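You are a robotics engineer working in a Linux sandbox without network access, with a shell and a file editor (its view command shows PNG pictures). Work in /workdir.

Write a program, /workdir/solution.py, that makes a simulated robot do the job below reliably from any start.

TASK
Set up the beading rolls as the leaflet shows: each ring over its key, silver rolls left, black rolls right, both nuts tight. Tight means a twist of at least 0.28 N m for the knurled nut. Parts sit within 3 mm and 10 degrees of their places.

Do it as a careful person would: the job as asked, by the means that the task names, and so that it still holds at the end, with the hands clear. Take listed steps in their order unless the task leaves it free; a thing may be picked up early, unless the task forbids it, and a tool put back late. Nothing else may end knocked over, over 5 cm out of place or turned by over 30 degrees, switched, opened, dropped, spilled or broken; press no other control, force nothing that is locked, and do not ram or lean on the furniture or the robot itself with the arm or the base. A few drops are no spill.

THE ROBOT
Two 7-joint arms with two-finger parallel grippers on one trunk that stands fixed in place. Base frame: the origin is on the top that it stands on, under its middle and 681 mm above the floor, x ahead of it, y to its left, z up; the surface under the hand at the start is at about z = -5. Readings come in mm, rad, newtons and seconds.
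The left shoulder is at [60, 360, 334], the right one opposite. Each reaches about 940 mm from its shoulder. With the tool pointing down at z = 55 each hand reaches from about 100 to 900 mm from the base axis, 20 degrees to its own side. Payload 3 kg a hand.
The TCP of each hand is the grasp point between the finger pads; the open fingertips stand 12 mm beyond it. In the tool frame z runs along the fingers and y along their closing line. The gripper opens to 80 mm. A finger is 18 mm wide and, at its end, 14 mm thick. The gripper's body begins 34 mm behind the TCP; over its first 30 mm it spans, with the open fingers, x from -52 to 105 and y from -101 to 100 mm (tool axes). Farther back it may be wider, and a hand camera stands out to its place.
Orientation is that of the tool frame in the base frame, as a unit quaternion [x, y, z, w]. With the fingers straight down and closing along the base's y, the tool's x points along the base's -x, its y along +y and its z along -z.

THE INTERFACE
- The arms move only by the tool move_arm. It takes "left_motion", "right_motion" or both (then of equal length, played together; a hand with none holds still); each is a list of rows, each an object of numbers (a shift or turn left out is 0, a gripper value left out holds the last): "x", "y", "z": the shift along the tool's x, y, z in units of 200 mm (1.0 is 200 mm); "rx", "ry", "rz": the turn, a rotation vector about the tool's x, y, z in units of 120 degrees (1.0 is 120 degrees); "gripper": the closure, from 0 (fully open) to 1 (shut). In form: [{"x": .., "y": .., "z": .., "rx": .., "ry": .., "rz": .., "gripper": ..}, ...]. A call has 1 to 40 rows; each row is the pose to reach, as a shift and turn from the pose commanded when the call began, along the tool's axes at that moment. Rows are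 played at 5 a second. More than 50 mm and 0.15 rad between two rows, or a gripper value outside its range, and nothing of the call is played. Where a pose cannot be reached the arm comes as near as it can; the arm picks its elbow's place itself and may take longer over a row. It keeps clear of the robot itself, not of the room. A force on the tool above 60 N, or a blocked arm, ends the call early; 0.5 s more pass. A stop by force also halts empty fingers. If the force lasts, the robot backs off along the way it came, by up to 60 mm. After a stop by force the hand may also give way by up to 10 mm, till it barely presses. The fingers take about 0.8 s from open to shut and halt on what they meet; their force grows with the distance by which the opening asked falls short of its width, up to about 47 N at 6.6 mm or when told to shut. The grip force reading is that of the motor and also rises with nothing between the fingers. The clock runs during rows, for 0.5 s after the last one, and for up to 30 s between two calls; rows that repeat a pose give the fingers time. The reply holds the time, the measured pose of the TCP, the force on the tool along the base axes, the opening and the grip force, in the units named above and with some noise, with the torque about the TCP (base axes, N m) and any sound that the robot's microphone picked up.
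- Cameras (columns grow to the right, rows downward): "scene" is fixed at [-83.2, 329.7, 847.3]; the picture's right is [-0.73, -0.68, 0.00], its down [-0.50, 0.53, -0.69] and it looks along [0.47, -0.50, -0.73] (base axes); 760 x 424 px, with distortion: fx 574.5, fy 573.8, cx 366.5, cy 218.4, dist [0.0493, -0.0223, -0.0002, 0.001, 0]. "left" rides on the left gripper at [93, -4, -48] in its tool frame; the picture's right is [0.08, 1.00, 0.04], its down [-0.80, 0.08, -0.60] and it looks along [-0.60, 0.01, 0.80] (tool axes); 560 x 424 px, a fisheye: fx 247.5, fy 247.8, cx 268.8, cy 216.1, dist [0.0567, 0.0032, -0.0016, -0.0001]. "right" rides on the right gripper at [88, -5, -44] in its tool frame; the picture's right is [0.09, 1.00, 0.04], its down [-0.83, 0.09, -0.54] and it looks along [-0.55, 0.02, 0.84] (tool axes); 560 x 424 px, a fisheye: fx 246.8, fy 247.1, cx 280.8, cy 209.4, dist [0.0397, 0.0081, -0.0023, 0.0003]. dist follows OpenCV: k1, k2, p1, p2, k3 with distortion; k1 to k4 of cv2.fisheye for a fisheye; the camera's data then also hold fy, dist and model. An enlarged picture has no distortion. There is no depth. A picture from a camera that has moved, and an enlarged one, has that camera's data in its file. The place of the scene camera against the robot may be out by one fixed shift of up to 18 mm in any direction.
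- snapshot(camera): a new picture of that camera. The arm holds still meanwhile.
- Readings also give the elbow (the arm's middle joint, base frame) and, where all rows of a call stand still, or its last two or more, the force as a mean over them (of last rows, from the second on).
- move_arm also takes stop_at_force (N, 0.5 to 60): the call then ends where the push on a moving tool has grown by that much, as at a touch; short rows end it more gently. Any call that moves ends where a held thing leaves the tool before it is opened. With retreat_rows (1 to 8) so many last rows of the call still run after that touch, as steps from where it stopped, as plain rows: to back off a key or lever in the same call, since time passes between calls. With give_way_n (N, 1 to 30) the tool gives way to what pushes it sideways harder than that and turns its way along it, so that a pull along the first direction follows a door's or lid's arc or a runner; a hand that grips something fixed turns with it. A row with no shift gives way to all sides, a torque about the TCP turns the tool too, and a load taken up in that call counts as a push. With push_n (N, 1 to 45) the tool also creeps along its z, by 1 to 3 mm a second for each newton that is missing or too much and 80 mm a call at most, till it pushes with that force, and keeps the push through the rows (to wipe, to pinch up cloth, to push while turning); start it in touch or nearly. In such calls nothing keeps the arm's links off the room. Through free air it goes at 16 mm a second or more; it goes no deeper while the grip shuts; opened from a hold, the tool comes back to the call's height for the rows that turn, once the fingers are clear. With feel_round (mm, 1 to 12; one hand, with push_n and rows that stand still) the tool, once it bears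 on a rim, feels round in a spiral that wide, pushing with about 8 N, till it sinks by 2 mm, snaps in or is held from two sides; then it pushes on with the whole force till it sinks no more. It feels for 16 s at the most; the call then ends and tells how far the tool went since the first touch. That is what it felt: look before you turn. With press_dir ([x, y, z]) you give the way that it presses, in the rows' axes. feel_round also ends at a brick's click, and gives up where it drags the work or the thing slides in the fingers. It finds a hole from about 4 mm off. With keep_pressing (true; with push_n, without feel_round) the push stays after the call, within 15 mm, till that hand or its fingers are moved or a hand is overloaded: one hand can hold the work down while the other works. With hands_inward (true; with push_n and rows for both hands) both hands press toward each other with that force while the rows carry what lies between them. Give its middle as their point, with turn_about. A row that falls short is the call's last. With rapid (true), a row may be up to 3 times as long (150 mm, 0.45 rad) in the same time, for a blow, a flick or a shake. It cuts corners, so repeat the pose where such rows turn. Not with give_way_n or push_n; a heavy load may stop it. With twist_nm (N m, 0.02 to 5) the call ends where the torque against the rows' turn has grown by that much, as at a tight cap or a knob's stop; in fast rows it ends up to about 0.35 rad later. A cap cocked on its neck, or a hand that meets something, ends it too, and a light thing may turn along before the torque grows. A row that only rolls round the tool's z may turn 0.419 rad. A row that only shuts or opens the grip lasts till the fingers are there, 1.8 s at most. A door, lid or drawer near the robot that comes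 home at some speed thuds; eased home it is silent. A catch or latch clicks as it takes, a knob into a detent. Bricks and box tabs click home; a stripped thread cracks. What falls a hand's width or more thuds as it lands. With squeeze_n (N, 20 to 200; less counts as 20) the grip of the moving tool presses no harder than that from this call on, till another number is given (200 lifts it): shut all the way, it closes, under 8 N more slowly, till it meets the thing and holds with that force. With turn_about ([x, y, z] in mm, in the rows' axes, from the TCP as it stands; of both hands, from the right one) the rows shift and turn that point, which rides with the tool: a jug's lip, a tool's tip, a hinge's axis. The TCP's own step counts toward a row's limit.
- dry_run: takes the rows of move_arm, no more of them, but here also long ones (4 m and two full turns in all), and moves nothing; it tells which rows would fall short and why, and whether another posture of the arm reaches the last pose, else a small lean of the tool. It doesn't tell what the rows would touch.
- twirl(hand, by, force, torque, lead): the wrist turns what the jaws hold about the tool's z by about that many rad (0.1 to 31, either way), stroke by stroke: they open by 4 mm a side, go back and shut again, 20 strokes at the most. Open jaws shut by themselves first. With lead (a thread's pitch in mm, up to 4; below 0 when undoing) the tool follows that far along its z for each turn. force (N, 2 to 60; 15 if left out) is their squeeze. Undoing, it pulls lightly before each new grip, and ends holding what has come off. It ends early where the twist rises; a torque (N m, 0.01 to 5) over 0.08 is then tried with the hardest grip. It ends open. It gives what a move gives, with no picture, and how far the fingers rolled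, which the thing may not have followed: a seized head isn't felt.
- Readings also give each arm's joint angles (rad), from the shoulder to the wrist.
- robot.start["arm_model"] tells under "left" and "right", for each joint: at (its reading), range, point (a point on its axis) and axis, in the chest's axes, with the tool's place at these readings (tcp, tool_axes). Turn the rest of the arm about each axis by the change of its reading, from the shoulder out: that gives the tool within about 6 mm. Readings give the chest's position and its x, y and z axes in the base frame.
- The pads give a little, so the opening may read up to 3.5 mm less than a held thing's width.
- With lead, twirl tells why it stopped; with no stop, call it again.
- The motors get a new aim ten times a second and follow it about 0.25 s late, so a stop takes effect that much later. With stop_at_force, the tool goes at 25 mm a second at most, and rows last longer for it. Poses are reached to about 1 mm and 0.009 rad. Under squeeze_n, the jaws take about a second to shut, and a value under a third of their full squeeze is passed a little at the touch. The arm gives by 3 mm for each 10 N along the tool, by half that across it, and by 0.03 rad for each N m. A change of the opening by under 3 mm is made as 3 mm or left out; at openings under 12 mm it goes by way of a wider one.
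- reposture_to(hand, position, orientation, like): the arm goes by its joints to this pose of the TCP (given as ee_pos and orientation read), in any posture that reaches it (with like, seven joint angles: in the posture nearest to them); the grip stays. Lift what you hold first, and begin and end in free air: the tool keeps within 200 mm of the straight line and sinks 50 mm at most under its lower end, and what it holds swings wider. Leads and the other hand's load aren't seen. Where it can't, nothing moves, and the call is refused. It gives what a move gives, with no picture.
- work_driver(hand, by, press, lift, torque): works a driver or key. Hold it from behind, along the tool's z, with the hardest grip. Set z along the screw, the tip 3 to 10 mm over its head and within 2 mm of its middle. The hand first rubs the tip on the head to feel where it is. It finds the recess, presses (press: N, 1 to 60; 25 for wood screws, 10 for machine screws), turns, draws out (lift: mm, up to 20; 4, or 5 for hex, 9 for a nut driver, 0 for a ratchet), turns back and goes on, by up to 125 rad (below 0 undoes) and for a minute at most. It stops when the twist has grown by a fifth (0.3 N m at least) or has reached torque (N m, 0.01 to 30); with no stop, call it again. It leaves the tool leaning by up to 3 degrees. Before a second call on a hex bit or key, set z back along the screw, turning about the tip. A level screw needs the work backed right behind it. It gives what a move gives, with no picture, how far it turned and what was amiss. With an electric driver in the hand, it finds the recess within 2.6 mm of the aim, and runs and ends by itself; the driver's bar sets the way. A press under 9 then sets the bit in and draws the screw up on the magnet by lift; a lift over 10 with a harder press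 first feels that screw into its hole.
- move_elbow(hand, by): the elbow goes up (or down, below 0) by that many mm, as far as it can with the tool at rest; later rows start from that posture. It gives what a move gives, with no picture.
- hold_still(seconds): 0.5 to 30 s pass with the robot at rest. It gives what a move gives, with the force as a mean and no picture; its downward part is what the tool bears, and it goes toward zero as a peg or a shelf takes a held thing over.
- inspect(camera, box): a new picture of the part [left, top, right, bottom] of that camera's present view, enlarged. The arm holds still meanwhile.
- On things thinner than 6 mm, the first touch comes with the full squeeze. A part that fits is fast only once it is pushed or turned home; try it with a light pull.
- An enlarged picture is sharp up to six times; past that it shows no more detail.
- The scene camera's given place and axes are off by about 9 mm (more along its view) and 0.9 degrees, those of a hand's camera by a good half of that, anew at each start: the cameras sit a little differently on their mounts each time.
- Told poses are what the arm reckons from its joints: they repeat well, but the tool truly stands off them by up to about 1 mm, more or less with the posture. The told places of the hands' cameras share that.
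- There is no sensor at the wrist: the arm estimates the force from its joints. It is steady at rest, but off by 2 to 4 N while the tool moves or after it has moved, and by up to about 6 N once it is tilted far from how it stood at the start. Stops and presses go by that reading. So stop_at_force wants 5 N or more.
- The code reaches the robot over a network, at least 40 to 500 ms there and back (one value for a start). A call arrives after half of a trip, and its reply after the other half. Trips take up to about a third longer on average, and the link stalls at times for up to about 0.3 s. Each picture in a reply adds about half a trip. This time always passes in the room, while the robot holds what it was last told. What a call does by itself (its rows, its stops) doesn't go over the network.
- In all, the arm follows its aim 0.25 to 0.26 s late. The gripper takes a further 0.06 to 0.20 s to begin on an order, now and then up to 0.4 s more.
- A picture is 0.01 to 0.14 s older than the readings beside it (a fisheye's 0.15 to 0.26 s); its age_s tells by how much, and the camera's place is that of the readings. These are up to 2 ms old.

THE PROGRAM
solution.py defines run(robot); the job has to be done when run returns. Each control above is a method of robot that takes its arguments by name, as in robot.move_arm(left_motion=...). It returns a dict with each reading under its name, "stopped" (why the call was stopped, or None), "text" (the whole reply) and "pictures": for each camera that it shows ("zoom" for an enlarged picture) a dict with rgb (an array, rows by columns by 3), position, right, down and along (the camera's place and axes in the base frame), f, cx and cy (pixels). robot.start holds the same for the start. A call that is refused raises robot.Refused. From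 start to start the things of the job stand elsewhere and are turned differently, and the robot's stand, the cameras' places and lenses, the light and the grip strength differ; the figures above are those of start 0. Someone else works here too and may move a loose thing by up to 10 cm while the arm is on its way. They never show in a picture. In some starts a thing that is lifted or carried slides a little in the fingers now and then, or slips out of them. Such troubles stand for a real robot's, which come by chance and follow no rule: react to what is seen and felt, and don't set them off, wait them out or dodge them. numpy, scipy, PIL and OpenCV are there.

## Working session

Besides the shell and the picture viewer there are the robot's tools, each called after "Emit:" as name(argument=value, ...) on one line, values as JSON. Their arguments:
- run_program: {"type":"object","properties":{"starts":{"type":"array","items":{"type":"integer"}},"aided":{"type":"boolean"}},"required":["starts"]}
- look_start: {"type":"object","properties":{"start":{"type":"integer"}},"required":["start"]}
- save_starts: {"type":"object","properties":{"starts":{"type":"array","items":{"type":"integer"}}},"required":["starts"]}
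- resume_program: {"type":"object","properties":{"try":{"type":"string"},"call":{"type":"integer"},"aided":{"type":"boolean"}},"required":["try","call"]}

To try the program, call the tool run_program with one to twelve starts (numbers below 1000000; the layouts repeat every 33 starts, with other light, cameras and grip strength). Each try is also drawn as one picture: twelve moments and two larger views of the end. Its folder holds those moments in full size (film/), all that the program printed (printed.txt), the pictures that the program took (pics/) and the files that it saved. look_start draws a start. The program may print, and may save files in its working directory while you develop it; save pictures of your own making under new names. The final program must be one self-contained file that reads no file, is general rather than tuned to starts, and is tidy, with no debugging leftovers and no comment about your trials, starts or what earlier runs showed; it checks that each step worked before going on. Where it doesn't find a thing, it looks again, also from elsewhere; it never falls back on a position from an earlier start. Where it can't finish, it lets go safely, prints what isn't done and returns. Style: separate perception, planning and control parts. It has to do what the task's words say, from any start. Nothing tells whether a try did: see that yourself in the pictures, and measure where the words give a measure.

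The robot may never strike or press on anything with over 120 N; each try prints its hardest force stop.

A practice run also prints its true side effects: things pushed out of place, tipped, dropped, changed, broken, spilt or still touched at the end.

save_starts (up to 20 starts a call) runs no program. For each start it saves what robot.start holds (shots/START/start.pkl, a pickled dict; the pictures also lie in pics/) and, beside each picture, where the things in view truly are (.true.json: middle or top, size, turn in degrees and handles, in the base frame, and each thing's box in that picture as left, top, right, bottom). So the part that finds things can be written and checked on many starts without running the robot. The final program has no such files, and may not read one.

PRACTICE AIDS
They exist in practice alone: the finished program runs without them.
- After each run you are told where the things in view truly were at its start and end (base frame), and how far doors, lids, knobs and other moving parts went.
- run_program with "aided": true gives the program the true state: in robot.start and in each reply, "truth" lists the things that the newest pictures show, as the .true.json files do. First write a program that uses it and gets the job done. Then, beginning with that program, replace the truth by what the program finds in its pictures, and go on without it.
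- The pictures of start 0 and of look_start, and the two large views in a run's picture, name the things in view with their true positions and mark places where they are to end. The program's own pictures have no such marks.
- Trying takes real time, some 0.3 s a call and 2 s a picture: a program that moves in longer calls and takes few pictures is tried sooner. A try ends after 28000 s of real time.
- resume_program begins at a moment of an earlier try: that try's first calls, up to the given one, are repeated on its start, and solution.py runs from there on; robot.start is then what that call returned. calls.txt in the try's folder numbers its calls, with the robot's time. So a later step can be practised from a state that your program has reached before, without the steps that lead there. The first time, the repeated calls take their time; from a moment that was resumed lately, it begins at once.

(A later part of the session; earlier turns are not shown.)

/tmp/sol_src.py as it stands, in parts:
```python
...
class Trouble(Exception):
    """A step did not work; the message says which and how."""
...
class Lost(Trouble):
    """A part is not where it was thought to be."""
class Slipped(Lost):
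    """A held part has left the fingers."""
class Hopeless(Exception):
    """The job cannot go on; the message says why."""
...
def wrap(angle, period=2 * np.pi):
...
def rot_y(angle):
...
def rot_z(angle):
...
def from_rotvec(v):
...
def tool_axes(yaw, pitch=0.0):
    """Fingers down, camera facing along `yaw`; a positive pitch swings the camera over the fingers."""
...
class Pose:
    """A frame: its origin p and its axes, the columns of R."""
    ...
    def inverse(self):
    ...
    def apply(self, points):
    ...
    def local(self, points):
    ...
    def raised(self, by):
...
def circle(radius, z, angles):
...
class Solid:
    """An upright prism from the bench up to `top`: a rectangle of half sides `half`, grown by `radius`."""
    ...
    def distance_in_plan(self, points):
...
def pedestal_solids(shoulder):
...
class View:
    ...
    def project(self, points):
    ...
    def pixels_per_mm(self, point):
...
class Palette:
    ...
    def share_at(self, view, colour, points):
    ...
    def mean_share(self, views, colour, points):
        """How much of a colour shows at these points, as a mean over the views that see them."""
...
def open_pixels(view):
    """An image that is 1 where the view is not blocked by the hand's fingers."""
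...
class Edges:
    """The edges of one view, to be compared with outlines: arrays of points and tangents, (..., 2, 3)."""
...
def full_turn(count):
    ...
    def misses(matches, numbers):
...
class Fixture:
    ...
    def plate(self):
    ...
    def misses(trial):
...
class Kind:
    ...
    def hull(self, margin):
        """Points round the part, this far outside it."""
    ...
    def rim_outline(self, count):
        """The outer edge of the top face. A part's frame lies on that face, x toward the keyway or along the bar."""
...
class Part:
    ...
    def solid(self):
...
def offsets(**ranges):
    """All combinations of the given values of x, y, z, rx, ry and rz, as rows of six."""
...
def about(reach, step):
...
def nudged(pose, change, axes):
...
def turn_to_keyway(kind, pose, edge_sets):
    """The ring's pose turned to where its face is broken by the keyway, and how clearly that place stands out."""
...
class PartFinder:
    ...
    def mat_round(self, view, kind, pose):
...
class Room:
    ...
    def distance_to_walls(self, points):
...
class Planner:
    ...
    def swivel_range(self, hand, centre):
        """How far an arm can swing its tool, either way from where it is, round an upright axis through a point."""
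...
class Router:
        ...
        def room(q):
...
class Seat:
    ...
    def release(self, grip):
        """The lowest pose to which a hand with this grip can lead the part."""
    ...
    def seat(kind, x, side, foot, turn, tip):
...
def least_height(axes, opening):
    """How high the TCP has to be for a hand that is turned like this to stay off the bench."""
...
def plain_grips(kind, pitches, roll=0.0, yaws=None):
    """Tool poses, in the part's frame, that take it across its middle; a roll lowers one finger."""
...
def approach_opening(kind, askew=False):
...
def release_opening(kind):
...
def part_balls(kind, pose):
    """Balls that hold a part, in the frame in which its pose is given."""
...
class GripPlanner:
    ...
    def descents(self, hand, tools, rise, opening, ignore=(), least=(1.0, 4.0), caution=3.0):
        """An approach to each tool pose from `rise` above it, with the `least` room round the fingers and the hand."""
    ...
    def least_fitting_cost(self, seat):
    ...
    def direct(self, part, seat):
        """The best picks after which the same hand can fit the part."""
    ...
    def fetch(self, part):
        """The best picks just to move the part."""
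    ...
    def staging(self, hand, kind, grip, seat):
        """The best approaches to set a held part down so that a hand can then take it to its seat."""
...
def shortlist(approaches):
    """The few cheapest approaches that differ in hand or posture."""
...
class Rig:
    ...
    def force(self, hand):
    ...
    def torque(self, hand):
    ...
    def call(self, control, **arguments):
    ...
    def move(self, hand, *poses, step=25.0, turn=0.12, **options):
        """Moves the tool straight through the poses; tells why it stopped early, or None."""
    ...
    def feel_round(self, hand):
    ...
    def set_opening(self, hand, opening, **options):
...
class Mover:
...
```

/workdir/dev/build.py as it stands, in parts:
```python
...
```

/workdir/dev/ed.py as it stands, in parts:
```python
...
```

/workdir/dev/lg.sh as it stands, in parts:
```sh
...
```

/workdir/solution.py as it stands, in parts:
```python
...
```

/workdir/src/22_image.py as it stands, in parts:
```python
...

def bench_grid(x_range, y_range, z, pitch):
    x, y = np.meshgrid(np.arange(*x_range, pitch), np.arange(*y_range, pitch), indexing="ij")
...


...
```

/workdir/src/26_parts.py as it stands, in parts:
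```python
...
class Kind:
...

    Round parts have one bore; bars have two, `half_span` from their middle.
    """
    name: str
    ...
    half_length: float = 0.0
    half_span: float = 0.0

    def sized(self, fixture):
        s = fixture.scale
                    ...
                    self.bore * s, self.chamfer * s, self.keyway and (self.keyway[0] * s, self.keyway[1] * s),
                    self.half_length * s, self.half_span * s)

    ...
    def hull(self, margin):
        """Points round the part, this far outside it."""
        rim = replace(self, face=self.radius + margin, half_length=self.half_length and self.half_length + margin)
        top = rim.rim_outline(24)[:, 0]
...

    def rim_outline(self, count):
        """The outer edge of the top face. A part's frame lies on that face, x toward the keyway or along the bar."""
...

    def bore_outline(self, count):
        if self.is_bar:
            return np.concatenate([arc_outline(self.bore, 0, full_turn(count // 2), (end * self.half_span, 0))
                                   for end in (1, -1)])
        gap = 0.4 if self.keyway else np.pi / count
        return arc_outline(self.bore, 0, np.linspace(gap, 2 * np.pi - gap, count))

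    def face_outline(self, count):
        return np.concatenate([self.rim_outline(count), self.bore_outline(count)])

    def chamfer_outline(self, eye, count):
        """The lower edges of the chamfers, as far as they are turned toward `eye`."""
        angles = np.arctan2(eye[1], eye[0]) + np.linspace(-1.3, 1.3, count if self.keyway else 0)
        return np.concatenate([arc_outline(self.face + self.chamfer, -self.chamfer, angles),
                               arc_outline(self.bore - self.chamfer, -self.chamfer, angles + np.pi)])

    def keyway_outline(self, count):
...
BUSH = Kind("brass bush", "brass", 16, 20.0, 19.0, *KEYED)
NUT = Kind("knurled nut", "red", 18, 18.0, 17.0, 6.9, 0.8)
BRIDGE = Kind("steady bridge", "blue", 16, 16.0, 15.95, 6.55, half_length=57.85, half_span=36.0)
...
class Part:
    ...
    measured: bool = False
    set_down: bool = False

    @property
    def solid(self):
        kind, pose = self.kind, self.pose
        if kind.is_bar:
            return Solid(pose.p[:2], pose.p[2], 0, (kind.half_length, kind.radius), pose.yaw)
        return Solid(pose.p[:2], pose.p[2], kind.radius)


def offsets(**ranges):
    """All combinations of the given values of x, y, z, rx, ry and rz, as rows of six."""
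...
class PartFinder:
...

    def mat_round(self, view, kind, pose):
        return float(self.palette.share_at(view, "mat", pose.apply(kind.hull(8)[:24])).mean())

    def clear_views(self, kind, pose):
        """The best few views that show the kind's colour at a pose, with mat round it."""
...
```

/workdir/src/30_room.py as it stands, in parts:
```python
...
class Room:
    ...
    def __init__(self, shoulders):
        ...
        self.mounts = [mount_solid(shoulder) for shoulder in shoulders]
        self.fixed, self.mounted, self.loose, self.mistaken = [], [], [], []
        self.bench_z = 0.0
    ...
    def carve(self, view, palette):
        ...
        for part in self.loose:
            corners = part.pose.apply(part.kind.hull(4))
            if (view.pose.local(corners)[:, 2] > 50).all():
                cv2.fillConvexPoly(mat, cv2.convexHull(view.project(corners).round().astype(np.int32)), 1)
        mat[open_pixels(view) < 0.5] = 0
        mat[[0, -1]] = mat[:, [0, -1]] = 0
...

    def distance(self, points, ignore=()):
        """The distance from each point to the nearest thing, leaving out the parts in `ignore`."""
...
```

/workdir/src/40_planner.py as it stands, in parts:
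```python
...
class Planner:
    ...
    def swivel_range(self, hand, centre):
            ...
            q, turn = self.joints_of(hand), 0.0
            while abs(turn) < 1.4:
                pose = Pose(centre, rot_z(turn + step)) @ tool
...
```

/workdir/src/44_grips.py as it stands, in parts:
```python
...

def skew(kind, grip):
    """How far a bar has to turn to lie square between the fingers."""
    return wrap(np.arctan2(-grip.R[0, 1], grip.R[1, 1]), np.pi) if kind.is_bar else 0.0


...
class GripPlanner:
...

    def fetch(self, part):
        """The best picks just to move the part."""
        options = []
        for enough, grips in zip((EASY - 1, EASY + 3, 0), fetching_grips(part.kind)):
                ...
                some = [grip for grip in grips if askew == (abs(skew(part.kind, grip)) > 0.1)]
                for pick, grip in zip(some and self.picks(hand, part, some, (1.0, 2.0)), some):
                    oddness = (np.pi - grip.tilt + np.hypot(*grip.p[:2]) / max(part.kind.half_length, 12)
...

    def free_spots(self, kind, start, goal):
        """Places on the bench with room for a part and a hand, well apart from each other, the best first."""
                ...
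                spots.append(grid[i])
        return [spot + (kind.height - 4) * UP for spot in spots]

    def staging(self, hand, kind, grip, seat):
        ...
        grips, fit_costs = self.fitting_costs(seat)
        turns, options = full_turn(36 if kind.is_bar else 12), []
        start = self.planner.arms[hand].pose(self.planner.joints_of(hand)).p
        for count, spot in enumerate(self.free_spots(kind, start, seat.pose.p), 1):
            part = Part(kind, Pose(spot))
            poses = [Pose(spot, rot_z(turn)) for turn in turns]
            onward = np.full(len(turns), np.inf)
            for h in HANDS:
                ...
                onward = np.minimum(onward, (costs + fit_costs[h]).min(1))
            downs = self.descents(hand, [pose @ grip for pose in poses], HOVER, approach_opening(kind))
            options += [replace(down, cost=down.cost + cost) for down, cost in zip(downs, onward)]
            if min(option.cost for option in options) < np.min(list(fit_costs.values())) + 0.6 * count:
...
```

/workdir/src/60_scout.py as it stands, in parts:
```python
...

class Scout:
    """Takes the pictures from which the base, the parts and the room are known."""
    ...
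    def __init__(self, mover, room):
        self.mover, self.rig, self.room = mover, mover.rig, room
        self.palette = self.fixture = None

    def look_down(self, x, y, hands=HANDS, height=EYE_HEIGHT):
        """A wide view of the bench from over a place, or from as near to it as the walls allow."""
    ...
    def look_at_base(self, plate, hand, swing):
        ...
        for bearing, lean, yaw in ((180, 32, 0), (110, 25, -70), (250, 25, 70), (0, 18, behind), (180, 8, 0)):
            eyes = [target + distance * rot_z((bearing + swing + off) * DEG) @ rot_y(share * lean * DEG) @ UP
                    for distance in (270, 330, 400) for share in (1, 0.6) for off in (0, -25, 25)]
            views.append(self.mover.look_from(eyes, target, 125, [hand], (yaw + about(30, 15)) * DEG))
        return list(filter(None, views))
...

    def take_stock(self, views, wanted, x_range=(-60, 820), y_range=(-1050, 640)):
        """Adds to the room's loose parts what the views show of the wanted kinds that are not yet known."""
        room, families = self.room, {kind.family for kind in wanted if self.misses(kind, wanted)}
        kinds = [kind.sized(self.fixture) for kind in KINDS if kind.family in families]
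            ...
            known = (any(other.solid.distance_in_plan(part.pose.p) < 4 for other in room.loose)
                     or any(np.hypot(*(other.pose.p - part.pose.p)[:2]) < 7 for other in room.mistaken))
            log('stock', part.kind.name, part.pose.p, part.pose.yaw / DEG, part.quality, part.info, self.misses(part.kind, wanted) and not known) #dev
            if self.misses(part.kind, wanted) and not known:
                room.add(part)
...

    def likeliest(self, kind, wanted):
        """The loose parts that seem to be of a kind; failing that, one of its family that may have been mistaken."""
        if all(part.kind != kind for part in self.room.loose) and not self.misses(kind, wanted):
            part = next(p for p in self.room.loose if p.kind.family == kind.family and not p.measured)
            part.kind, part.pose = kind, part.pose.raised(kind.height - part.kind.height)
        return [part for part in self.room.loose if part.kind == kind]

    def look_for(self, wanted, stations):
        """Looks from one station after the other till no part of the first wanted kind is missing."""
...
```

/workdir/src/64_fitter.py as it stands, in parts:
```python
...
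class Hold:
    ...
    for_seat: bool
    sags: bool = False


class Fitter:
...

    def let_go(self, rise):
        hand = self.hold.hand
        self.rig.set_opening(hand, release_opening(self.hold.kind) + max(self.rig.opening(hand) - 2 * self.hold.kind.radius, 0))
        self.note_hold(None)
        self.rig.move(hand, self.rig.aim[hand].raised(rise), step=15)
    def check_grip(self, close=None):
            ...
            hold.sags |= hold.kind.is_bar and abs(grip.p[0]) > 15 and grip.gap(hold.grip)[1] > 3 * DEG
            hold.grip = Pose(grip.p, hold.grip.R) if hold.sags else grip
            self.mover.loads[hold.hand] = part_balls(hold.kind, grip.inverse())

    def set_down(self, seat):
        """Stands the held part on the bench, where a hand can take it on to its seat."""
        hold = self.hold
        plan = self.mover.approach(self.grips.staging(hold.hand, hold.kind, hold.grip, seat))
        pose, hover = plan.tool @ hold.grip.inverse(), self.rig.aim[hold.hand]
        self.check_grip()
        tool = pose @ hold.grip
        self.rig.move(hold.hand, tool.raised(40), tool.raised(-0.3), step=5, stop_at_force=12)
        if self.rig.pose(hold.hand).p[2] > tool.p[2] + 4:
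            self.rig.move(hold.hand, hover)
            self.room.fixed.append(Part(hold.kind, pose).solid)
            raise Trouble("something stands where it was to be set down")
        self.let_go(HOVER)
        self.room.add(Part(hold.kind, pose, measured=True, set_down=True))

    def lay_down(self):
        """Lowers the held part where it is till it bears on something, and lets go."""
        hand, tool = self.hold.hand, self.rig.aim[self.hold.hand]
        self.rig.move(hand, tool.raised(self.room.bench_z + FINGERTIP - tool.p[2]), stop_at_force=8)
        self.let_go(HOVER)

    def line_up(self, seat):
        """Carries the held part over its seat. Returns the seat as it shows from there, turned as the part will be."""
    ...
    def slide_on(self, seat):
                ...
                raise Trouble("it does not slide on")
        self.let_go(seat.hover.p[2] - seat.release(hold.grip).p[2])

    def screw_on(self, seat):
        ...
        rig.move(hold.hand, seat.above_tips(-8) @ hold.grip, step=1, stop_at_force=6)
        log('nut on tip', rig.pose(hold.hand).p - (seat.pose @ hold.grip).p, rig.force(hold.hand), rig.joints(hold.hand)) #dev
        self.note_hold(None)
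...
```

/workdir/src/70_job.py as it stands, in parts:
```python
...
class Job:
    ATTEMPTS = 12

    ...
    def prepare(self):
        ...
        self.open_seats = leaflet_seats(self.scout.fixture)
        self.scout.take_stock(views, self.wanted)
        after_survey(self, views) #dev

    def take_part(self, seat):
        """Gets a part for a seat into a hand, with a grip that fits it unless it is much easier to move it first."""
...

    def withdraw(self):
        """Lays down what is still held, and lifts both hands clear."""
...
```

View /workdir/view/m.png

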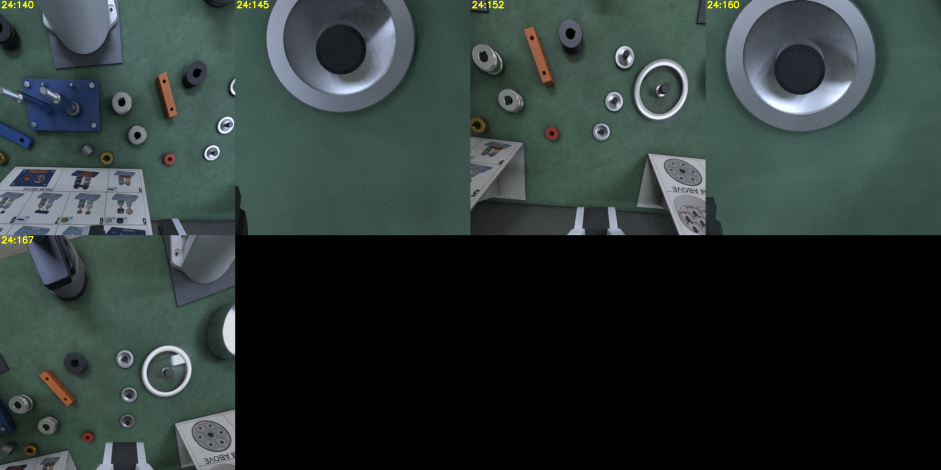

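```bash
cd /workdir && cat > src/29_fallen.py <<'X'


# ======================================================================================
# Perception: a part that has fallen over
# ======================================================================================

def lies(kind):
    """The ways in which a part can rest on a flat top, upright first."""
    if kind.is_bar:
        return [np.eye(3), from_rotvec([np.pi / 2, 0, 0]), rot_y(np.pi / 2)]
    return [rot_y(tilt * DEG) for tilt in ((0, 50, 90, 180) if kind.collar else (0, 90))]


class Silhouettes:
    """Near views of one thing from several sides, to which a part is fitted however it lies."""

    SHARPNESS = 1.6  # pixels per mm

    def __init__(self, views, palette, colour, spot, room):
        self.views, self.room = views, room
        self.scales = [self.SHARPNESS / view.pixels_per_mm(spot) for view in views]
        self.weights = [self.weight(view, scale, palette, colour) for view, scale in zip(views, self.scales)]
        cells = offsets(x=about(48, 4), y=about(48, 4), z=np.arange(4, 40, 4))[:, :3] + [*spot[:2], room.bench_z]
        filled = np.prod([palette.share_at(view, colour, cells) for view in views], 0)
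        filled *= room.distance(cells, (BENCH, *room.mistaken)) > 3
        self.middle = spot
        for _ in range(4):
            near = np.exp(-(np.linalg.norm(cells - self.middle, axis=1) / 30) ** 2)
            self.middle = np.average(cells, 0, (filled + 1e-6) * near)

    def weight(self, view, scale, palette, colour):
        """An image that is 1 where the thing shows, -1 where it is not, and 0 where that cannot be told."""
        shown = palette.share(view, colour)
        weight = (2 * np.maximum(shown, ndimage.binary_fill_holes(shown > 0.5)) - 1) * open_pixels(view)
        for part in self.room.loose + self.room.mounted:
            paint_hull(weight, view, part.pose.apply(part.kind.hull(1)), 0)
        return cv2.resize(weight, None, fx=scale, fy=scale, interpolation=cv2.INTER_AREA)

    def masks(self, bodies, pose):
        for view, scale, weight in zip(self.views, self.scales, self.weights):
            mask = np.zeros(weight.shape, np.float32)
            for body in bodies:
                paint_hull(mask, view, pose.apply(body), 1, scale)
            yield mask

    def cover(self, bodies, pose):
        return sum(float(np.vdot(mask, weight)) for mask, weight in zip(self.masks(bodies, pose), self.weights))

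    def likeness(self, bodies, pose):
        """From 0 to 1: how well the thing fills the part's outline and keeps within it."""
        shares = []
        for mask, weight in zip(self.masks(bodies, pose), self.weights):
            fringe = cv2.dilate(mask, np.ones((13, 13))) - mask
            hit, missed, beyond = (np.vdot(area, np.maximum(sign * weight, 0)) for area, sign in ((mask, 1), (mask, -1), (fringe, 1)))
            shares.append(hit / max(hit + missed + beyond, 0.5 * mask.sum(), 1))
        return float(np.mean(shares))

    def climb(self, bodies, pose, freedoms):
        """Nudges a pose, by ever smaller steps, as long as it covers the thing better. Returns the cover and the pose."""
        best, size = self.cover(bodies, pose), np.abs(bodies[0]).max()
        changes = (np.eye(6) / np.repeat([1, size], 3))[freedoms]
        for step in np.repeat([4, 2, 1, 0.5], 5):
            for change in np.concatenate([changes, -changes]):
                trial = nudged(pose, step * change, np.eye(3))
                if (cover := self.cover(bodies, trial)) > best:
                    best, pose = cover, trial
        return best, pose

    def fit(self, kind):
        """The part as it rests on the bench; or else on or against something, if that fits clearly better."""
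        middle = Pose((0, 0, -kind.height / 2))
        bodies = [middle.local(body) for body in kind.bodies]
        resting = []
        for lie in lies(kind):
            place = [*self.middle[:2], self.room.bench_z - (np.concatenate(bodies) @ lie[2]).min()]
            starts = sorted((Pose(place, rot_z(yaw) @ lie) for yaw in full_turn(18)), key=lambda s: -self.cover(bodies, s))
            resting += [self.climb(bodies, start, [0, 1, 5]) for start in starts[:4]]
        cover, pose = max(resting, key=lambda fit: fit[0])
        free_cover, free = max((self.climb(bodies, start, slice(6)) for _, start in resting[::2]), key=lambda fit: fit[0])
        propped = free_cover > 1.07 * cover
        log('fit', kind.name, [int(c) for c, _ in resting[::4]], int(cover), int(free_cover), pose.p, pose.R[2], free.p, free.R[2], self.likeness(bodies, pose), self.likeness(bodies, free)) #dev
        pose = free if propped else pose
        return Part(kind, pose @ middle.inverse(), self.likeness(bodies, pose), fallen=propped or pose.tilt > DEG)
X
cat > /tmp/e.py <<'X'
exec(open('/workdir/dev/ed.py').read())
sub('22',('''def bench_grid(''','''def paint_hull(image, view, corners, value, scale=1.0):
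    """Fills the outline of a convex body in an image that is `scale` times as large as the view."""
    if (view.pose.local(corners)[:, 2] > 30).all():
        cv2.fillConvexPoly(image, cv2.convexHull((16 * scale * view.project(corners)).astype(np.int32)), value, shift=4)


def bench_grid('''))
sub('26',('''    Round parts have one bore; bars have two, `half_span` from their middle.
''','''    Round parts have one bore; bars have two, `half_span` from their middle. A nut stands on a
    `collar`, which has these shares of its radius and its height.
'''),('''    half_span: float = 0.0
''','''    half_span: float = 0.0
    collar: tuple = None
'''),('self.half_length * s, self.half_span * s)','self.half_length * s, self.half_span * s, self.collar)'),
(('''        rim = replace(self, face=self.radius + margin''','''    def rim_outline'''),'''        if self.is_bar:
            top = np.array([(1, 1, 0), (-1, 1, 0), (-1, -1, 0), (1, -1, 0)]) * [self.half_length + margin, self.radius + margin, 0]
        else:
            top = circle(self.radius + margin, 0, full_turn(24))
        return np.concatenate([top, top - self.height * UP])

    @property
    def bodies(self):
        """The corners of the convex pieces that the part is made of."""
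        if not self.collar:
            return [self.hull(0)]
        radius, height = self.collar
        return [self.hull(0) * [1, 1, 1 - height], self.hull(0) * [radius, radius, 1]]

'''),
('''kind.hull(8)[:24]''','''outside'''),
('''    def mat_round(self, view, kind, pose):
''','''    def mat_round(self, view, kind, pose):
        grown = replace(kind, face=kind.radius + 8, half_length=kind.half_length and kind.half_length + 8)
        outside = grown.rim_outline(24)[:, 0]
'''),
('6.9, 0.8)','6.9, 0.8, collar=(0.6, 0.4))'),
('''    set_down: bool = False
''','''    set_down: bool = False
    fallen: bool = False
'''),
('''        kind, pose = self.kind, self.pose
        if kind.is_bar:
''','''        kind, pose = self.kind, self.pose
        if self.fallen:
            corners = pose.apply(kind.hull(0))
            centre, sides, angle = cv2.minAreaRect(corners[:, :2].astype(np.float32))
            return Solid(np.array(centre), corners[:, 2].max(), 0, np.array(sides) / 2, angle * DEG)
        if kind.is_bar:
'''))
sub('30',(('''            corners = part.pose.apply(part.kind.hull(4))''','''        mat[open_pixels'''),'''            paint_hull(mat, view, part.pose.apply(part.kind.hull(4)), 1)
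'''),
('''    def distance(self, points, ignore=()):''','''    def in_plain_sight(self, eye, points):
        """Which of these points near the bench nothing known would hide from an eye, nor lie close behind."""
        slope = (eye - points) / (eye - points)[:, 2:]
        rays = points + slope * (self.bench_z + np.r_[4:60:8, 60:320:14][:, None] - points[:, 2])[..., None]
        gaps = [self.distance(rays, (BENCH, *self.mistaken))] + [solid.distance(rays) for solid in self.robot]
        return np.min(gaps, (0, 1)) > 5

    def distance(self, points, ignore=()):'''),
('''        self.fixed, self.mounted,''','''        self.robot = MAST_SOLIDS + [solid for shoulder in shoulders for solid in pedestal_solids(shoulder)]
        self.fixed, self.mounted,'''))
sub('44',('''def skew(kind, grip):
    """How far a bar has to turn to lie square between the fingers."""
    return wrap(np.arctan2(-grip.R[0, 1], grip.R[1, 1]), np.pi) if kind.is_bar else 0.0
''','''def righting_grips(part, bench_z):
    """Grips on a fallen part whose closing line lies level, so that the part turns upright as the hand tips."""
    kind, axes = part.kind, part.pose.R
    line = axes[:, 1 + (abs(axes[2, 1]) > 0.5)] if kind.is_bar else np.cross(axes[:, 2], UP)
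    yaws = np.arctan2(-line[0], line[1]) + full_turn(2 if kind.is_bar or abs(axes[2, 2]) < 0.97 else 24)
    shifts = np.array([0, -0.55, 0.55, -0.75, 0.75]) * kind.half_length if kind.is_bar else [0]
    grips, body = [], Part(kind, Pose()).solid
    for yaw, pitch, shift, back in itertools.product(yaws, np.arange(-48, 56, 6) * DEG, shifts, (2, 6)):
        tool = Pose(part.pose.apply((shift, 0, -kind.height / 2)), tool_axes(yaw, pitch)) @ Pose((0, 0, -back))
        lift = max(bench_z + least_height(tool.R, 80) - tool.p[2], 0)
        grip = part.pose.inverse() @ tool.raised(lift)
        balls = grip.apply(HAND_BALLS[:, :3])
        balls[:, 2] = np.maximum(balls[:, 2], -kind.height - balls[:, 2])
        if back + lift < 9 and (body.distance(balls) > HAND_BALLS[:, 3] + 1).all():
            grips.append(grip)
    return grips


def stands(kind, grip):
    """The ways to stand a part on the bench: how it is turned, how far off that it may be let go, and a cost.

    A nut that is upside down is first stood on its side, and a bar that lies on its side first on its end.
    """
    if kind.collar:
        return [(np.eye(3), 25 * DEG, 0)] + [(from_rotvec(grip.R[:, 1] * turn * DEG), 10 * DEG, 8) for turn in (-90, 90)]
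    slack = 10 * DEG if kind.is_bar else 0.6 * np.arctan2(2 * kind.radius, kind.height)
    upright = [(np.eye(3), slack, 0), (from_rotvec([np.pi, 0, 0]), slack, 0)]
    return upright + [(rot_y(turn * DEG), 0, 8) for turn in (-90, 90) if kind.is_bar]


@dataclass
class Landing:
    """A part's pose, over a point of the bench, when it is let go; it is `sure` if the part then stands upright as it is."""
    pose: Pose
    cost: float
    sure: bool


def landing(kind, grip):
    """How a held part is best let go. A hand cannot lean far near the bench, so the part may have to tip the rest."""
    options, corners = [], np.concatenate(kind.bodies)
    for stand, slack, cost in stands(kind, grip):
        for share in about(1, 0.2) if slack else [0]:
            turned = stand @ from_rotvec(grip.R[:, 1] * share * slack)
            touching = -(corners @ turned[2]).min()
            drop = max(least_height(turned @ grip.R, 80) - 1.5 - grip.p @ turned[2] - touching, 0)
            pose = Pose((*turned[:2, 2] * kind.height / 2, touching + drop), turned)
            options.append(Landing(pose, cost + 2 * abs(share) + max(drop - 2, 0) / 3, pose.tilt < DEG and drop < 3))
    return min(options, key=lambda option: option.cost)


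def width_in(kind, grip):
    """How wide a part is between the fingers."""
    return kind.height if abs(grip.R[2, 1]) > 0.7 else 2 * kind.radius


def skew(kind, grip):
    """How far a bar has to turn to lie square between the fingers."""
    return wrap(np.arctan2(-grip.R[0, 1], grip.R[1, 1]), np.pi) if kind.is_bar else 0.0
'''),
('''    def free_spots(''','''    def righting(self, part):
        """The best picks of a fallen part after which the hand can stand it up."""
        grips, options = righting_grips(part, self.room.bench_z), []
        costs = [landing(part.kind, grip).cost + 2 * abs(grip.p[0]) / max(part.kind.half_length, 30) for grip in grips]
        for hand in HANDS if grips else ():
            opening = min(width_in(part.kind, grips[0]) + 14, 80.0)
            picks = self.descents(hand, [part.pose @ grip for grip in grips], HOVER, opening, (part,), (-2.0, 0.0))
            options += [replace(pick, cost=pick.cost + 2 * cost) for pick, cost in zip(picks, costs)]
        return shortlist(options)

    def free_spots('''),
('''        return [spot + (kind.height - 4) * UP for spot in spots]''','''        return [spot - 4 * UP for spot in spots]'''),
('''            part = Part(kind, Pose(spot))
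            poses = [Pose(spot, rot_z(turn)) for turn in turns]
''','''            part = Part(kind, Pose(spot).raised(kind.height))
            poses = [Pose(part.pose.p, rot_z(turn)) for turn in turns]
'''),
('''            downs = self.descents(hand, [pose @ grip for pose in poses], HOVER, approach_opening(kind))
''','''            downs = self.descents(hand, [Pose(spot, rot_z(turn)) @ release for turn in turns], HOVER, width_in(kind, grip) + 11)
'''),
('''        turns, options = full_turn(36 if kind.is_bar else 12), []
''','''        turns, options, release = full_turn(36 if kind.is_bar else 12), [], landing(kind, grip).pose @ grip
'''),
('''    def fetch(self, part):
        """The best picks just to move the part."""
''','''    def fetch(self, part, least=(1.0, 2.0)):
        """The best picks just to move the part, with the `least` room round the fingers and the hand."""
'''),('some, (1.0, 2.0)), some)','some, least), some)'))
sub('64',('''    sags: bool = False
''','''    sags: bool = False
    fallen: bool = False
'''),
('''    def let_go(self, rise):
        hand = self.hold.hand
        self.rig.set_opening(hand, release_opening(self.hold.kind) + max(self.rig.opening(hand) - 2 * self.hold.kind.radius, 0))
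''','''    def pick_fallen(self, part, plans):
        """Lifts a part that has fallen over."""
        self.last_seen = part.pose.p
        plan = self.mover.approach(plans)
        self.rig.set_opening(plan.hand, plan.opening)
        self.room.loose.remove(part)
        grip = part.pose.inverse() @ plan.tool
        if not self.grasp(plan.hand, width_in(part.kind, grip), plan.tool, 5):
            raise Lost("the fingers did not get it")
        self.note_hold(Hold(plan.hand, part.kind, grip, for_seat=False, fallen=True))
        self.rig.move(plan.hand, plan.tool.raised(HOVER), step=15)

    def let_go(self, rise, opening=None):
        hand = self.hold.hand
        self.rig.set_opening(hand, opening or self.rig.opening(hand) + 11)
'''),
('''        self.let_go(seat.hover.p[2] - seat.release(hold.grip).p[2])''','''        self.let_go(seat.hover.p[2] - seat.release(hold.grip).p[2], release_opening(hold.kind))'''),
('''            hold.grip = Pose(grip.p, hold.grip.R) if hold.sags else grip
            self.mover.loads[hold.hand] = part_balls(hold.kind, grip.inverse())
''','''            hold.grip, before = Pose(grip.p, hold.grip.R) if hold.sags else grip, hold.grip
            self.mover.loads[hold.hand] = part_balls(hold.kind, grip.inverse())
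            if before.gap(hold.grip)[1] > 6 * DEG:
                raise Trouble("it has turned in the fingers")
'''),
(('''    def set_down(self, seat):''','''    def lay_down'''),'''    def set_down(self, seat):
        """Stands the held part on the bench, where a hand can take it on to its seat."""
        hold = self.hold
        plan = self.mover.approach(self.grips.staging(hold.hand, hold.kind, hold.grip, seat))
        spot, hover = plan.tool @ (landing(hold.kind, hold.grip).pose @ hold.grip).inverse(), self.rig.aim[hold.hand]
        if not hold.fallen:
            self.check_grip()
        down = landing(hold.kind, hold.grip)
        part = Part(hold.kind, spot @ down.pose, measured=True, set_down=True)
        tool = part.pose @ hold.grip
        self.rig.move(hold.hand, tool.raised(40), tool.raised(-0.3), step=5, stop_at_force=12)
        log('set down', self.rig.pose(hold.hand).p - tool.p, down.cost, down.pose.tilt / DEG, 180 - tool.tilt / DEG) #dev
        if self.rig.pose(hold.hand).p[2] > tool.p[2] + 6:
            self.rig.move(hold.hand, hover)
            self.room.fixed.append(part.solid)
            raise Trouble("something stands where it was to be set down")
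        self.let_go(HOVER)
        if hold.fallen or not down.sure:
            raise Lost("it does not come to stand upright")
        self.room.add(part)

'''),
('''        log('nut on tip\'''','''        rig.feel_round(hold.hand)
        log('nut on tip\''''))
sub('60',('''            eyes = [target + distance * rot_z((bearing + swing + off) * DEG) @ rot_y(share * lean * DEG) @ UP
                    for distance in (270, 330, 400) for share in (1, 0.6) for off in (0, -25, 25)]
''','''            eyes = eyes_on(target, bearing + swing, lean)
'''),
('''class Scout:''','''def eyes_on(target, bearing, lean):
    """Places for a camera, the best first, at about this bearing from a target and this lean, in degrees."""
    return [target + distance * rot_z((bearing + off) * DEG) @ rot_y(share * lean * DEG) @ UP
            for distance in (270, 330, 400) for share in (1, 0.6) for off in (0, -25, 25)]


class Scout:'''),
('''        self.palette = self.fixture = None
''','''        self.palette = self.fixture = None
        self.examined = []
'''),
('''x_range=(-60, 820), y_range=(-1050, 640)):
        """Adds to the room's loose parts what the views show of the wanted kinds that are not yet known."""
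''','''x_range=(-60, 820), y_range=(-1050, 640), wary=False):
        """Adds to the room's loose parts what the views show of the wanted kinds that are not yet known.

        If `wary`, a thing that stood there before counts only if it looks very much like such a part.
        """
'''),
('''for other in room.mistaken))
''','''for other in room.mistaken)
                     or wary and part.quality < 0.62 and room.distance(part.pose.p[None] * [1, 1, 0], (BENCH,))[0] < 4)
'''),
(('''    def look_for(''',None),'''    def new_things(self, view, kind):
        """The places where a view shows a patch of about a part's colour and size, and nothing was known to be."""
        x, y, _ = view.pose.p
        grid = bench_grid((x - 330, x + 330), (y - 330, y + 330), self.room.bench_z + kind.height / 2, 3)
        new = self.palette.mean_share([view], kind.colour, grid) > 0.5
        new[new] = self.room.in_plain_sight(view.pose.p, grid[new])
        labels, count = ndimage.label(ndimage.binary_opening(ndimage.binary_fill_holes(new), np.ones((3, 3))))
        patches = [grid[labels == label] for label in range(1, count + 1)]
        least = 2 * max(kind.radius, kind.half_length) * min(kind.height, 2 * kind.radius) / 3 ** 2
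        return [patch.mean(0) for patch in sorted(patches, key=len, reverse=True) if 0.4 < len(patch) / least < 4]

    def examine(self, spot, wanted):
        """Looks at a thing from several sides, and notes it if it is a missing part, however it lies."""
        self.examined.append(spot)
        kinds = [kind for kind in dict.fromkeys(wanted) if kind.family == wanted[0].family]
        radius = max(kinds[0].radius, kinds[0].half_length) + 50
        views = [self.mover.look_from(eyes_on(spot, bearing, 42), spot, radius) for bearing in (180, 270, 0, 90)]
        views = list(filter(None, views))
        if len(views) < 2:
            return
        shapes = Silhouettes(views, self.palette, kinds[0].colour, spot, self.room)
        part = max(map(shapes.fit, kinds), key=lambda fit: fit.quality)
        log('NOTE examined', part.kind.name, spot, len(views), part.fallen, part.quality) #dev
        if part.quality > 0.75:
            if not part.fallen and part.kind.keyway:
                part.pose, _ = turn_to_keyway(part.kind, part.pose, [Edges(view) for view in views])
            self.room.add(part)

    def look_for(self, wanted, stations, wary=True):
        """Looks from one station after the other till no part of the first wanted kind is missing."""
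        for x, y, height in stations:
            view = self.misses(wanted[0], wanted) and self.look_down(x, y, height=height)
            if not view:
                continue
            self.take_stock([view], wanted, (x - 330, x + 330), (y - 330, y + 330), wary)
            for spot in self.new_things(view, wanted[0]):
                if self.misses(wanted[0], wanted) and all(np.linalg.norm(spot - other) > 30 for other in self.examined):
                    self.examine(spot, wanted)

    def search_round(self, wanted, near):
        self.examined = []
        places = near + circle(150, 0, full_turn(4) + 0.8)
        self.look_for(wanted, [(near[0], near[1], 400)] + [(x, y, 450) for x, y, _ in places])

    def search_bench(self, wanted, near):
        """Looks all over the bench; then again from lower down, giving what was ruled out a second chance."""
        for height, spacing, wary in ((self.EYE_HEIGHT, 220, True), (420, 170, False)):
            stations = bench_grid((130, 700), (-900, 560), height, spacing).reshape(-1, 3)
            stations = stations[self.room.distance_to_walls(stations) > -60]
            self.look_for(wanted, sorted(stations, key=lambda station: np.linalg.norm(station - near)), wary)
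            if self.likeliest(wanted[0], wanted):
                return
            self.room.mistaken, self.examined = [], []
        raise Hopeless("it is not to be seen on the bench")
'''),
('''            part.kind, part.pose = kind, part.pose.raised(kind.height - part.kind.height)
''','''            part.kind, part.pose = kind, part.pose.raised(0 if part.fallen else kind.height - part.kind.height)
'''))
X
python3 /tmp/e.py
```

```text
(no output)
```

```bash
cd /workdir && cat > src/56_nuts.py <<'X'


class NutDriver:
    """Turns a nut that a hand holds on its thread: by rolling the wrist, or by swinging a leaning hand round it."""

    TIGHT, FIRM = 0.36, 0.6  # N m

    def __init__(self, rig, planner, hold, seat, pitch):
        self.rig, self.planner, self.pitch = rig, planner, pitch
        self.hand, self.grip, self.kind = hold.hand, hold.grip, hold.kind
        top = (rig.pose(self.hand) @ self.grip.inverse()).p
        self.centre = np.r_[top[:2], seat.pose.p[2]]
        self.level = top[2] - seat.pose.p[2]
        self.leans = np.pi - hold.grip.tilt > 3 * DEG

    def tighten(self):
        """Runs the nut down and then turns it as firmly as the pads allow; tells whether it got tight."""
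        tight = self.swing_down() if self.leans else "torque asked" in self.twirl(1, self.TIGHT)
        self.level = 0.0
        tight = tight or self.stroke(0.7, self.TIGHT, 0.02)
        return self.stroke(0.7, self.FIRM, 0.02) or tight

    def undo(self):
        """Ends with the nut off its thread and in the fingers."""
        if not self.leans:
            self.twirl(-1, 2 * self.FIRM)
        if self.leans or self.rig.opening(self.hand) > 2 * self.kind.radius + 2:
            self.rig.set_opening(self.hand, release_opening(self.kind))
            raise Hopeless("the nut neither goes home nor comes off")

    def twirl(self, sense, torque):
        """Twirls till the robot stops or the pads creep off the nut, and tells why the robot stopped."""
        rig, hand = self.rig, self.hand
        for _ in range(6):
            before = rig.pose(hand).p[2]
            reply = rig.call("twirl", hand=hand, by=31 * sense, lead=self.pitch * sense, torque=torque)
            rig.aim[hand] = rig.pose(hand)
            log('twirl', rig.pose(hand).p - self.centre - self.grip.p[2] * UP, rig.force(hand), rig.opening(hand)) #dev
            if reply["stopped"] or sense * (rig.pose(hand).p[2] - before) > 1.5:
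                return reply["stopped"] or ""
        return ""

    def swing(self, by, level, **options):
        """Swings the hand round the shaft to where it holds a nut at this level; tells why it stopped, or None."""
        nut = self.rig.aim[self.hand] @ self.grip.inverse()
        heights = np.linspace(nut.p[2], self.centre[2] + level, 5)
        arc = [Pose((*self.centre[:2], heights[k]), rot_z(nut.yaw + by * k / 4)) @ self.grip for k in range(1, 5)]
        return self.rig.move(self.hand, *arc, **options)

    def stroke(self, reach, twist, pace):
        """Grips the nut anew and turns it, pressing lightly; tells whether the twist rose by that much."""
        rig, hand = self.rig, self.hand
        rig.set_opening(hand, release_opening(self.kind) + 3)
        ahead, back = self.planner.swivel_range(hand, self.centre)
        self.swing(np.clip(reach + ahead, 0, back), self.level, turn=0.14)
        if rig.set_opening(hand, 0) < 2 * self.kind.radius - 6:
            rig.set_opening(hand, release_opening(self.kind))
            raise Slipped("the nut has left its thread")
        before, ahead = rig.pose(hand).p[2], max(self.planner.swivel_range(hand, self.centre)[0], -reach)
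        stopped = self.swing(ahead, self.level + ahead * self.pitch / (2 * np.pi) - 1, turn=pace, twist_nm=twist)
        self.level = max(self.level + rig.pose(hand).p[2] - before, 0)
        log('stroke', ahead, twist, bool(stopped), self.level, rig.force(hand), rig.torque(hand)) #dev
        return bool(stopped)

    def swing_down(self):
        """Turns the nut stroke by stroke; tells whether it came to resist several times running."""
        resisted = 0
        for _ in range(90):
            resisted = (resisted + 1) * self.stroke(2.4, self.TIGHT, 0.1)
            if resisted == 3:
                return True
        return False
X
cat > /tmp/e.py <<'X'
exec(open('/workdir/dev/ed.py').read())
sub('40',('while abs(turn) < 1.4:','while abs(turn) < 2.4:'))
sub('44',('''    def righting(self, part):''','''    def gets_hemmed_in(self, part, stacks):
        """Whether a part will be much harder to get at than now once these others are mounted."""
        def effort():
            return min((plan.cost for plan in self.fetch(part)), default=np.inf)

        mounted, self.room.mounted = self.room.mounted, stacks
        later = effort()
        self.room.mounted = mounted
        return later > EASY + 3 and later > effort() + 4

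    def righting(self, part):'''))
sub('70',('ATTEMPTS = 12','ATTEMPTS = 16'),(('''    def take_part(self, seat):''','''    def withdraw'''),'''    def wanted(self, seat):
        """The kinds that are still to be fitted, that of this seat first."""
        return [each.kind for each in sorted(self.open_seats, key=lambda each: each is not seat)]

    def take_part(self, seat):
        """Gets a part for a seat into a hand, with a grip that fits it unless it is much easier to move it first."""
        if not self.scout.likeliest(self.wanted(seat)):
            self.scout.search_bench(self.wanted(seat), self.fitter.last_seen)
        parts = self.scout.likeliest(self.wanted(seat))
        for part in parts:
            if part.fallen and (plans := self.grips.righting(part)):
                return self.fitter.pick_fallen(part, plans)
        parts = [part for part in parts if not part.fallen]
        options = [(plans[0].cost, part, plans, True) for part in parts if (plans := self.grips.direct(part, seat))]
        for least, enough in (((1.0, 2.0), EASY + 1), ((-1.0, -7.0), 1000)):
            if min((option[0] for option in options), default=np.inf) > enough:
                extra = EASY + self.grips.least_fitting_cost(seat)
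                options += [(plans[0].cost + extra + 100 * part.set_down, part, plans, False)
                            for part in parts if (plans := self.grips.fetch(part, least))]
        if not options:
            raise Hopeless("no hand can take it")
        return self.fitter.pick(*min(options, key=lambda option: option[0])[1:])

    def fill(self, seat):
        """One try at getting a part into a seat; tells whether it is there."""
        if not self.fitter.hold:
            self.take_part(seat)
        if self.fitter.hold.for_seat:
            self.fitter.fit(seat)
            return True
        self.fitter.set_down(seat)
        return False

    def move_out(self, seat):
        """One try at moving a part that the stacks would hem in before its turn; tells whether there is none."""
        stacks = [Part(each.kind, each.pose) for each in itertools.takewhile(lambda each: each is not seat, self.open_seats)]
        near = [part for part in self.room.loose if self.scout.fixture.plate.distance_in_plan(part.pose.p) < 150]
        for part in (part for part in near if part.kind == seat.kind and not (part.fallen or part.set_down)):
            if not self.fitter.hold and self.grips.gets_hemmed_in(part, stacks):
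                log('NOTE move out', part.kind.name) #dev
                self.fitter.pick(part, self.grips.fetch(part), for_seat=False)
        if not self.fitter.hold:
            return True
        self.fitter.set_down(seat)
        return False

    def persist(self, step, seat):
        """Repeats a step for a seat till it is done, and looks for the part whenever it gets lost."""
        reason = "it takes too many tries"
        for _ in range(self.ATTEMPTS):
            try:
                if step(seat):
                    return
            except Lost as trouble:
                log('TROUBLE', repr(trouble)) #dev
                reason = str(trouble)
                self.fitter.note_hold(None)
                self.scout.search_round(self.wanted(seat), self.fitter.last_seen)
            except Trouble as trouble:
                log('TROUBLE', repr(trouble)) #dev
                reason = str(trouble)
        raise Hopeless(reason)

    def assemble(self):
        for seat in self.open_seats:
            self.persist(self.move_out, seat)
        while self.open_seats:
            seat = self.open_seats[0]
            checkpoint(self) #dev
            self.persist(self.fill, seat)
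            self.room.mounted.append(Part(seat.kind, seat.pose))
            self.open_seats.pop(0)

'''),('self.scout.take_stock(views, self.wanted)','self.scout.take_stock(views, self.wanted(self.open_seats[0]))'))
sub('60',('''    def likeliest(self, kind, wanted):
        """The loose parts that seem to be of a kind; failing that, one of its family that may have been mistaken."""
''','''    def likeliest(self, wanted):
        """The loose parts that seem to be of the first wanted kind; else one of its family that may have been mistaken."""
        kind = wanted[0]
'''),('self.likeliest(wanted[0], wanted)','self.likeliest(wanted)'))
X
python3 /tmp/e.py && cat > exp/tip.py <<'X'
# test harness: every part is first tipped over on a free spot, then the job has to recover it
_tipped=set()
_take=Job.take_part
def take_part(self, seat):
    if id(seat) in _tipped or seat.name in SKIP: return _take(self, seat)
    _tipped.add(id(seat)); f,rig=self.fitter,self.rig
    part=self.scout.likeliest(self.wanted(seat))[0]; k=part.kind
    plans=shortlist([p for h in HANDS for p in self.grips.picks(h,part,plain_grips(k,[0 if k.is_bar else -22*DEG]))]) or self.grips.fetch(part)
    try: f.pick(part,plans,False)
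    except Trouble: _tipped.discard(id(seat)); raise
    h,g=f.hold.hand,f.hold.grip
    if k.is_bar: R=from_rotvec([68*DEG,0,0])@g.R
    else: R=g.R@rot_y((125 if seat.name=='right knurled nut' else 84)*DEG)
    z=least_height(R,60)+(35 if seat.name=='right knurled nut' else 0)
    spots=self.grips.free_spots(BRIDGE,part.pose.p,seat.pose.p)[:4]
    plans=shortlist(self.grips.descents(h,[Pose(s+z*UP,rot_z(t)@R) for s in spots for t in full_turn(12)],40,70))
    plan=self.mover.approach(plans); rig.move(h,plan.tool,step=8,stop_at_force=12); log('NOTE TIP',k.name,plan.tool.p); f.let_go(40); rig.rest(2)
    raise Lost('tipped on purpose')
Job.take_part=take_part
_ex=Scout.examine
def examine(self,spot,wanted):
    _ex(self,spot,wanted); T=_REC.truth or []
    log('TRUTH',[{k:v for k,v in t.items() if k not in('box',)} for t in (T['things'] if isinstance(T,dict) else T) if np.linalg.norm(np.array(t['centre'][:2])-spot[:2])<50])
Scout.examine=examine
SKIP=['right long spacer','right short spacer','right brass bush','steady bridge']
X
ls runs/025_start14/state*|head -20|tr '\n' ' '; dev/res.sh 025_start14 $(ls runs/025_start14/state* | sed -E 's/.*state([0-9]+).gz/\1/' | sort -n | head -1) exp/tip.py
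```

```text
runs/025_start14/state116.gz runs/025_start14/state160.gz runs/025_start14/state180.gz runs/025_start14/state203.gz runs/025_start14/state223.gz runs/025_start14/state246.gz runs/025_start14/state268.gz runs/025_start14/state292.gz runs/025_start14/state315.gz runs/025_start14/state338.gz runs/025_start14/state357.gz runs/025_start14/state381.gz runs/025_start14/state405.gz runs/025_start14/state94.gz built 2923 lines
```

Emit:
resume_program(try="025_start14", call=94, aided=true)

```text
start 14: the program ran to its end; ended at 414 s after 161 calls; force stops 0; side effects: none; picture: runs/028_start14/film.png
truly, at the start (base frame, mm): long spacer middle [351.0, -227.0, 11.0], turned -155.0 degrees; triple ridged roll middle [212.0, -244.0, 11.0], turned 66.0 degrees; short spacer middle [450.0, 293.0, 5.0], turned -94.0 degrees; twin ridged roll middle [225.0, 82.0, 13.0], turned 113.0 degrees; brass bush middle [125.0, 60.0, 5.0], turned 91.0 degrees; long spacer middle [434.0, 74.0, 11.0], turned -9.0 degrees; triple grooved roll middle [481.0, -69.0, 11.0], turned 144.0 degrees; short spacer middle [469.0, -339.0, 5.0], turned 70.0 degrees; twin grooved roll middle [102.0, -101.0, 13.0], turned 135.0 degrees; brass bush middle [430.0, -186.0, 5.0], turned 176.0 degrees; steady bridge middle [549.0, -455.0, 5.0], turned 111.0 degrees; rim guide middle [157.0, 189.0, 13.0], turned -98.0 degrees; knurled nut middle [319.0, 267.0, 6.0], turned -157.0 degrees; knurled nut middle [456.0, 190.0, 6.0], turned 114.0 degrees; leaflet middle [667.0, -77.0, 135.0], turned -86.0 degrees; plastic cup middle [258.0, 386.0, 49.0], turned -40.0 degrees
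truly, at the end (base frame, mm): long spacer middle [384.0, 100.0, 16.0], turned -45.0 degrees; triple ridged roll middle [212.0, -244.0, 11.0], turned 66.0 degrees; short spacer middle [450.0, 293.0, 5.0], turned -94.0 degrees; twin ridged roll middle [225.0, 82.0, 13.0], turned 113.0 degrees; brass bush middle [125.0, 60.0, 5.0], turned 91.0 degrees; long spacer middle [344.0, -2.0, 35.0], turned -86.0 degrees; triple grooved roll middle [481.0, -69.0, 11.0], turned 144.0 degrees; short spacer middle [469.0, -339.0, 5.0], turned 70.0 degrees; twin grooved roll middle [102.0, -101.0, 13.0], turned 135.0 degrees; brass bush middle [430.0, -186.0, 5.0], turned 176.0 degrees; steady bridge middle [549.0, -455.0, 5.0], turned 111.0 degrees; rim guide middle [157.0, 189.0, 13.0], turned -98.0 degrees; knurled nut middle [319.0, 267.0, 6.0], turned -157.0 degrees; knurled nut middle [456.0, 190.0, 6.0], turned 114.0 degrees
Not done: right long spacer, left triple ridged roll, right triple grooved roll, left short spacer, right short spacer, left twin ridged roll, right twin grooved roll, left brass bush, right brass bush, steady bridge, left knurled nut, right knurled nut, rim guide - no hand can take it
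```

```bash
cd /workdir && W=210 dev/lg.sh 028s14 0 9999 "way |hop |False$|approach|slide|held|changed by as much|grasp" | head -70
```

```text
[0] === SEAT left long spacer cpu 6.19
[8] measure long spacer [-0.03 -0.94 -0.3 ] dz -0.3 dyaw -0.48 q 0.9
[15] NOTE TIP long spacer [340. 160. 28.68]
[18] TROUBLE Lost('tipped on purpose')
[22] stock short spacer [329.32 150.07 14.25] 136.0 0.35 (0.36, -2.8, 0.72, 1, 1.0) True
[27] measure long spacer [1.43 0.81 9.69] dz 9.69 dyaw 1.03 q 0.05
[27] TROUBLE Lost('it is not where it was seen')
[31] stock short spacer [465.52 23.32 14.25] -98.92 0.91 (0.91, 0.7, 1.03, 1, 1.0) True
[39] measure short spacer [-0.09 -0.19 -10.68] dz 0.54 dyaw -2.28 q 0.86
[39] TROUBLE Trouble('it does not stand as it seemed')
[44] measure short spacer [-0.13 -0.36 -10.75] dz 0.46 dyaw 8.34 q 0.68
[44] TROUBLE Trouble('it does not stand as it seemed')
[49] measure long spacer [6.92 1.17 3.71] dz 3.71 dyaw 86.01 q 0.12
[49] TROUBLE Lost('it is not where it was seen')
[78] fit long spacer [4940, 6048] 6072 6166 [332.46 152.94 15.79] [-1. 0. 0.] [332.46 152.94 16.79] [-1. 0. 0.] 0.69 0.7
[78] fit short spacer [3710, 7436] 7447 8106 [332.96 152.44 15.79] [-1. 0. 0.] [333.46 152.44 19.79] [-0.99 -0.03 0.1 ] 0.73 0.78
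[78] NOTE examined short spacer [333.54 152.63 10.88] 4 True 0.78
[78] TRUTH [{'name': 'long spacer', 'centre': [334.0, 152.0, 16.0], 'size': [38.0, 38.0, 29.0], 'yaw': 140.0, 'tilt': 90, 'foot_top_z': [-8.0, 39.0]}]
[83] measure long spacer [-1.42 1.23 0.29] dz 0.29 dyaw -0.17 q 0.79
[94] move_arm {'heard': 'thud'}
[97] SEATED left long spacer [-0.07 0.11 1.51] q 0.65
[97] === SEAT right long spacer cpu 17.08
[107] TROUBLE Lost('the fingers did not get it')
[130] fit long spacer [19094, 17405] 19094 22247 [109.39 325.78 10.88] [0. 0. 1.] [122.39 357.28 45.79] [-0.97 0.06 -0.25] 0.7 0.73
[130] fit short spacer [15006, 13690] 15006 17571 [109.39 331.78 5.28] [0. 0. 1.] [111.39 330.28 31.78] [-0.14 0.11 0.98] 0.67 0.72
[130] NOTE examined long spacer [159.56 352.18 10.88] 4 True 0.73
[130] TRUTH []
[158] fit long spacer [5064, 6423] 6432 6438 [383.47 100.52 15.79] [-1. 0. 0.] [383.47 100.52 15.29] [-1. 0. 0.] 0.7 0.7
[158] fit short spacer [3456, 8078] 8084 8488 [383.97 100.52 15.79] [-1. 0. 0.] [383.97 100.52 18.79] [-1. -0.05 0.02] 0.76 0.79
[158] NOTE examined short spacer [385.7 98.13 10.88] 4 True 0.76
[158] TRUTH [{'name': 'long spacer', 'centre': [384.0, 100.0, 16.0], 'size': [38.0, 38.0, 29.0], 'yaw': -45.0, 'tilt': 90, 'foot_top_z': [-10.0, 42.0]}]
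[160] real 182.26 cpu 24.51
```

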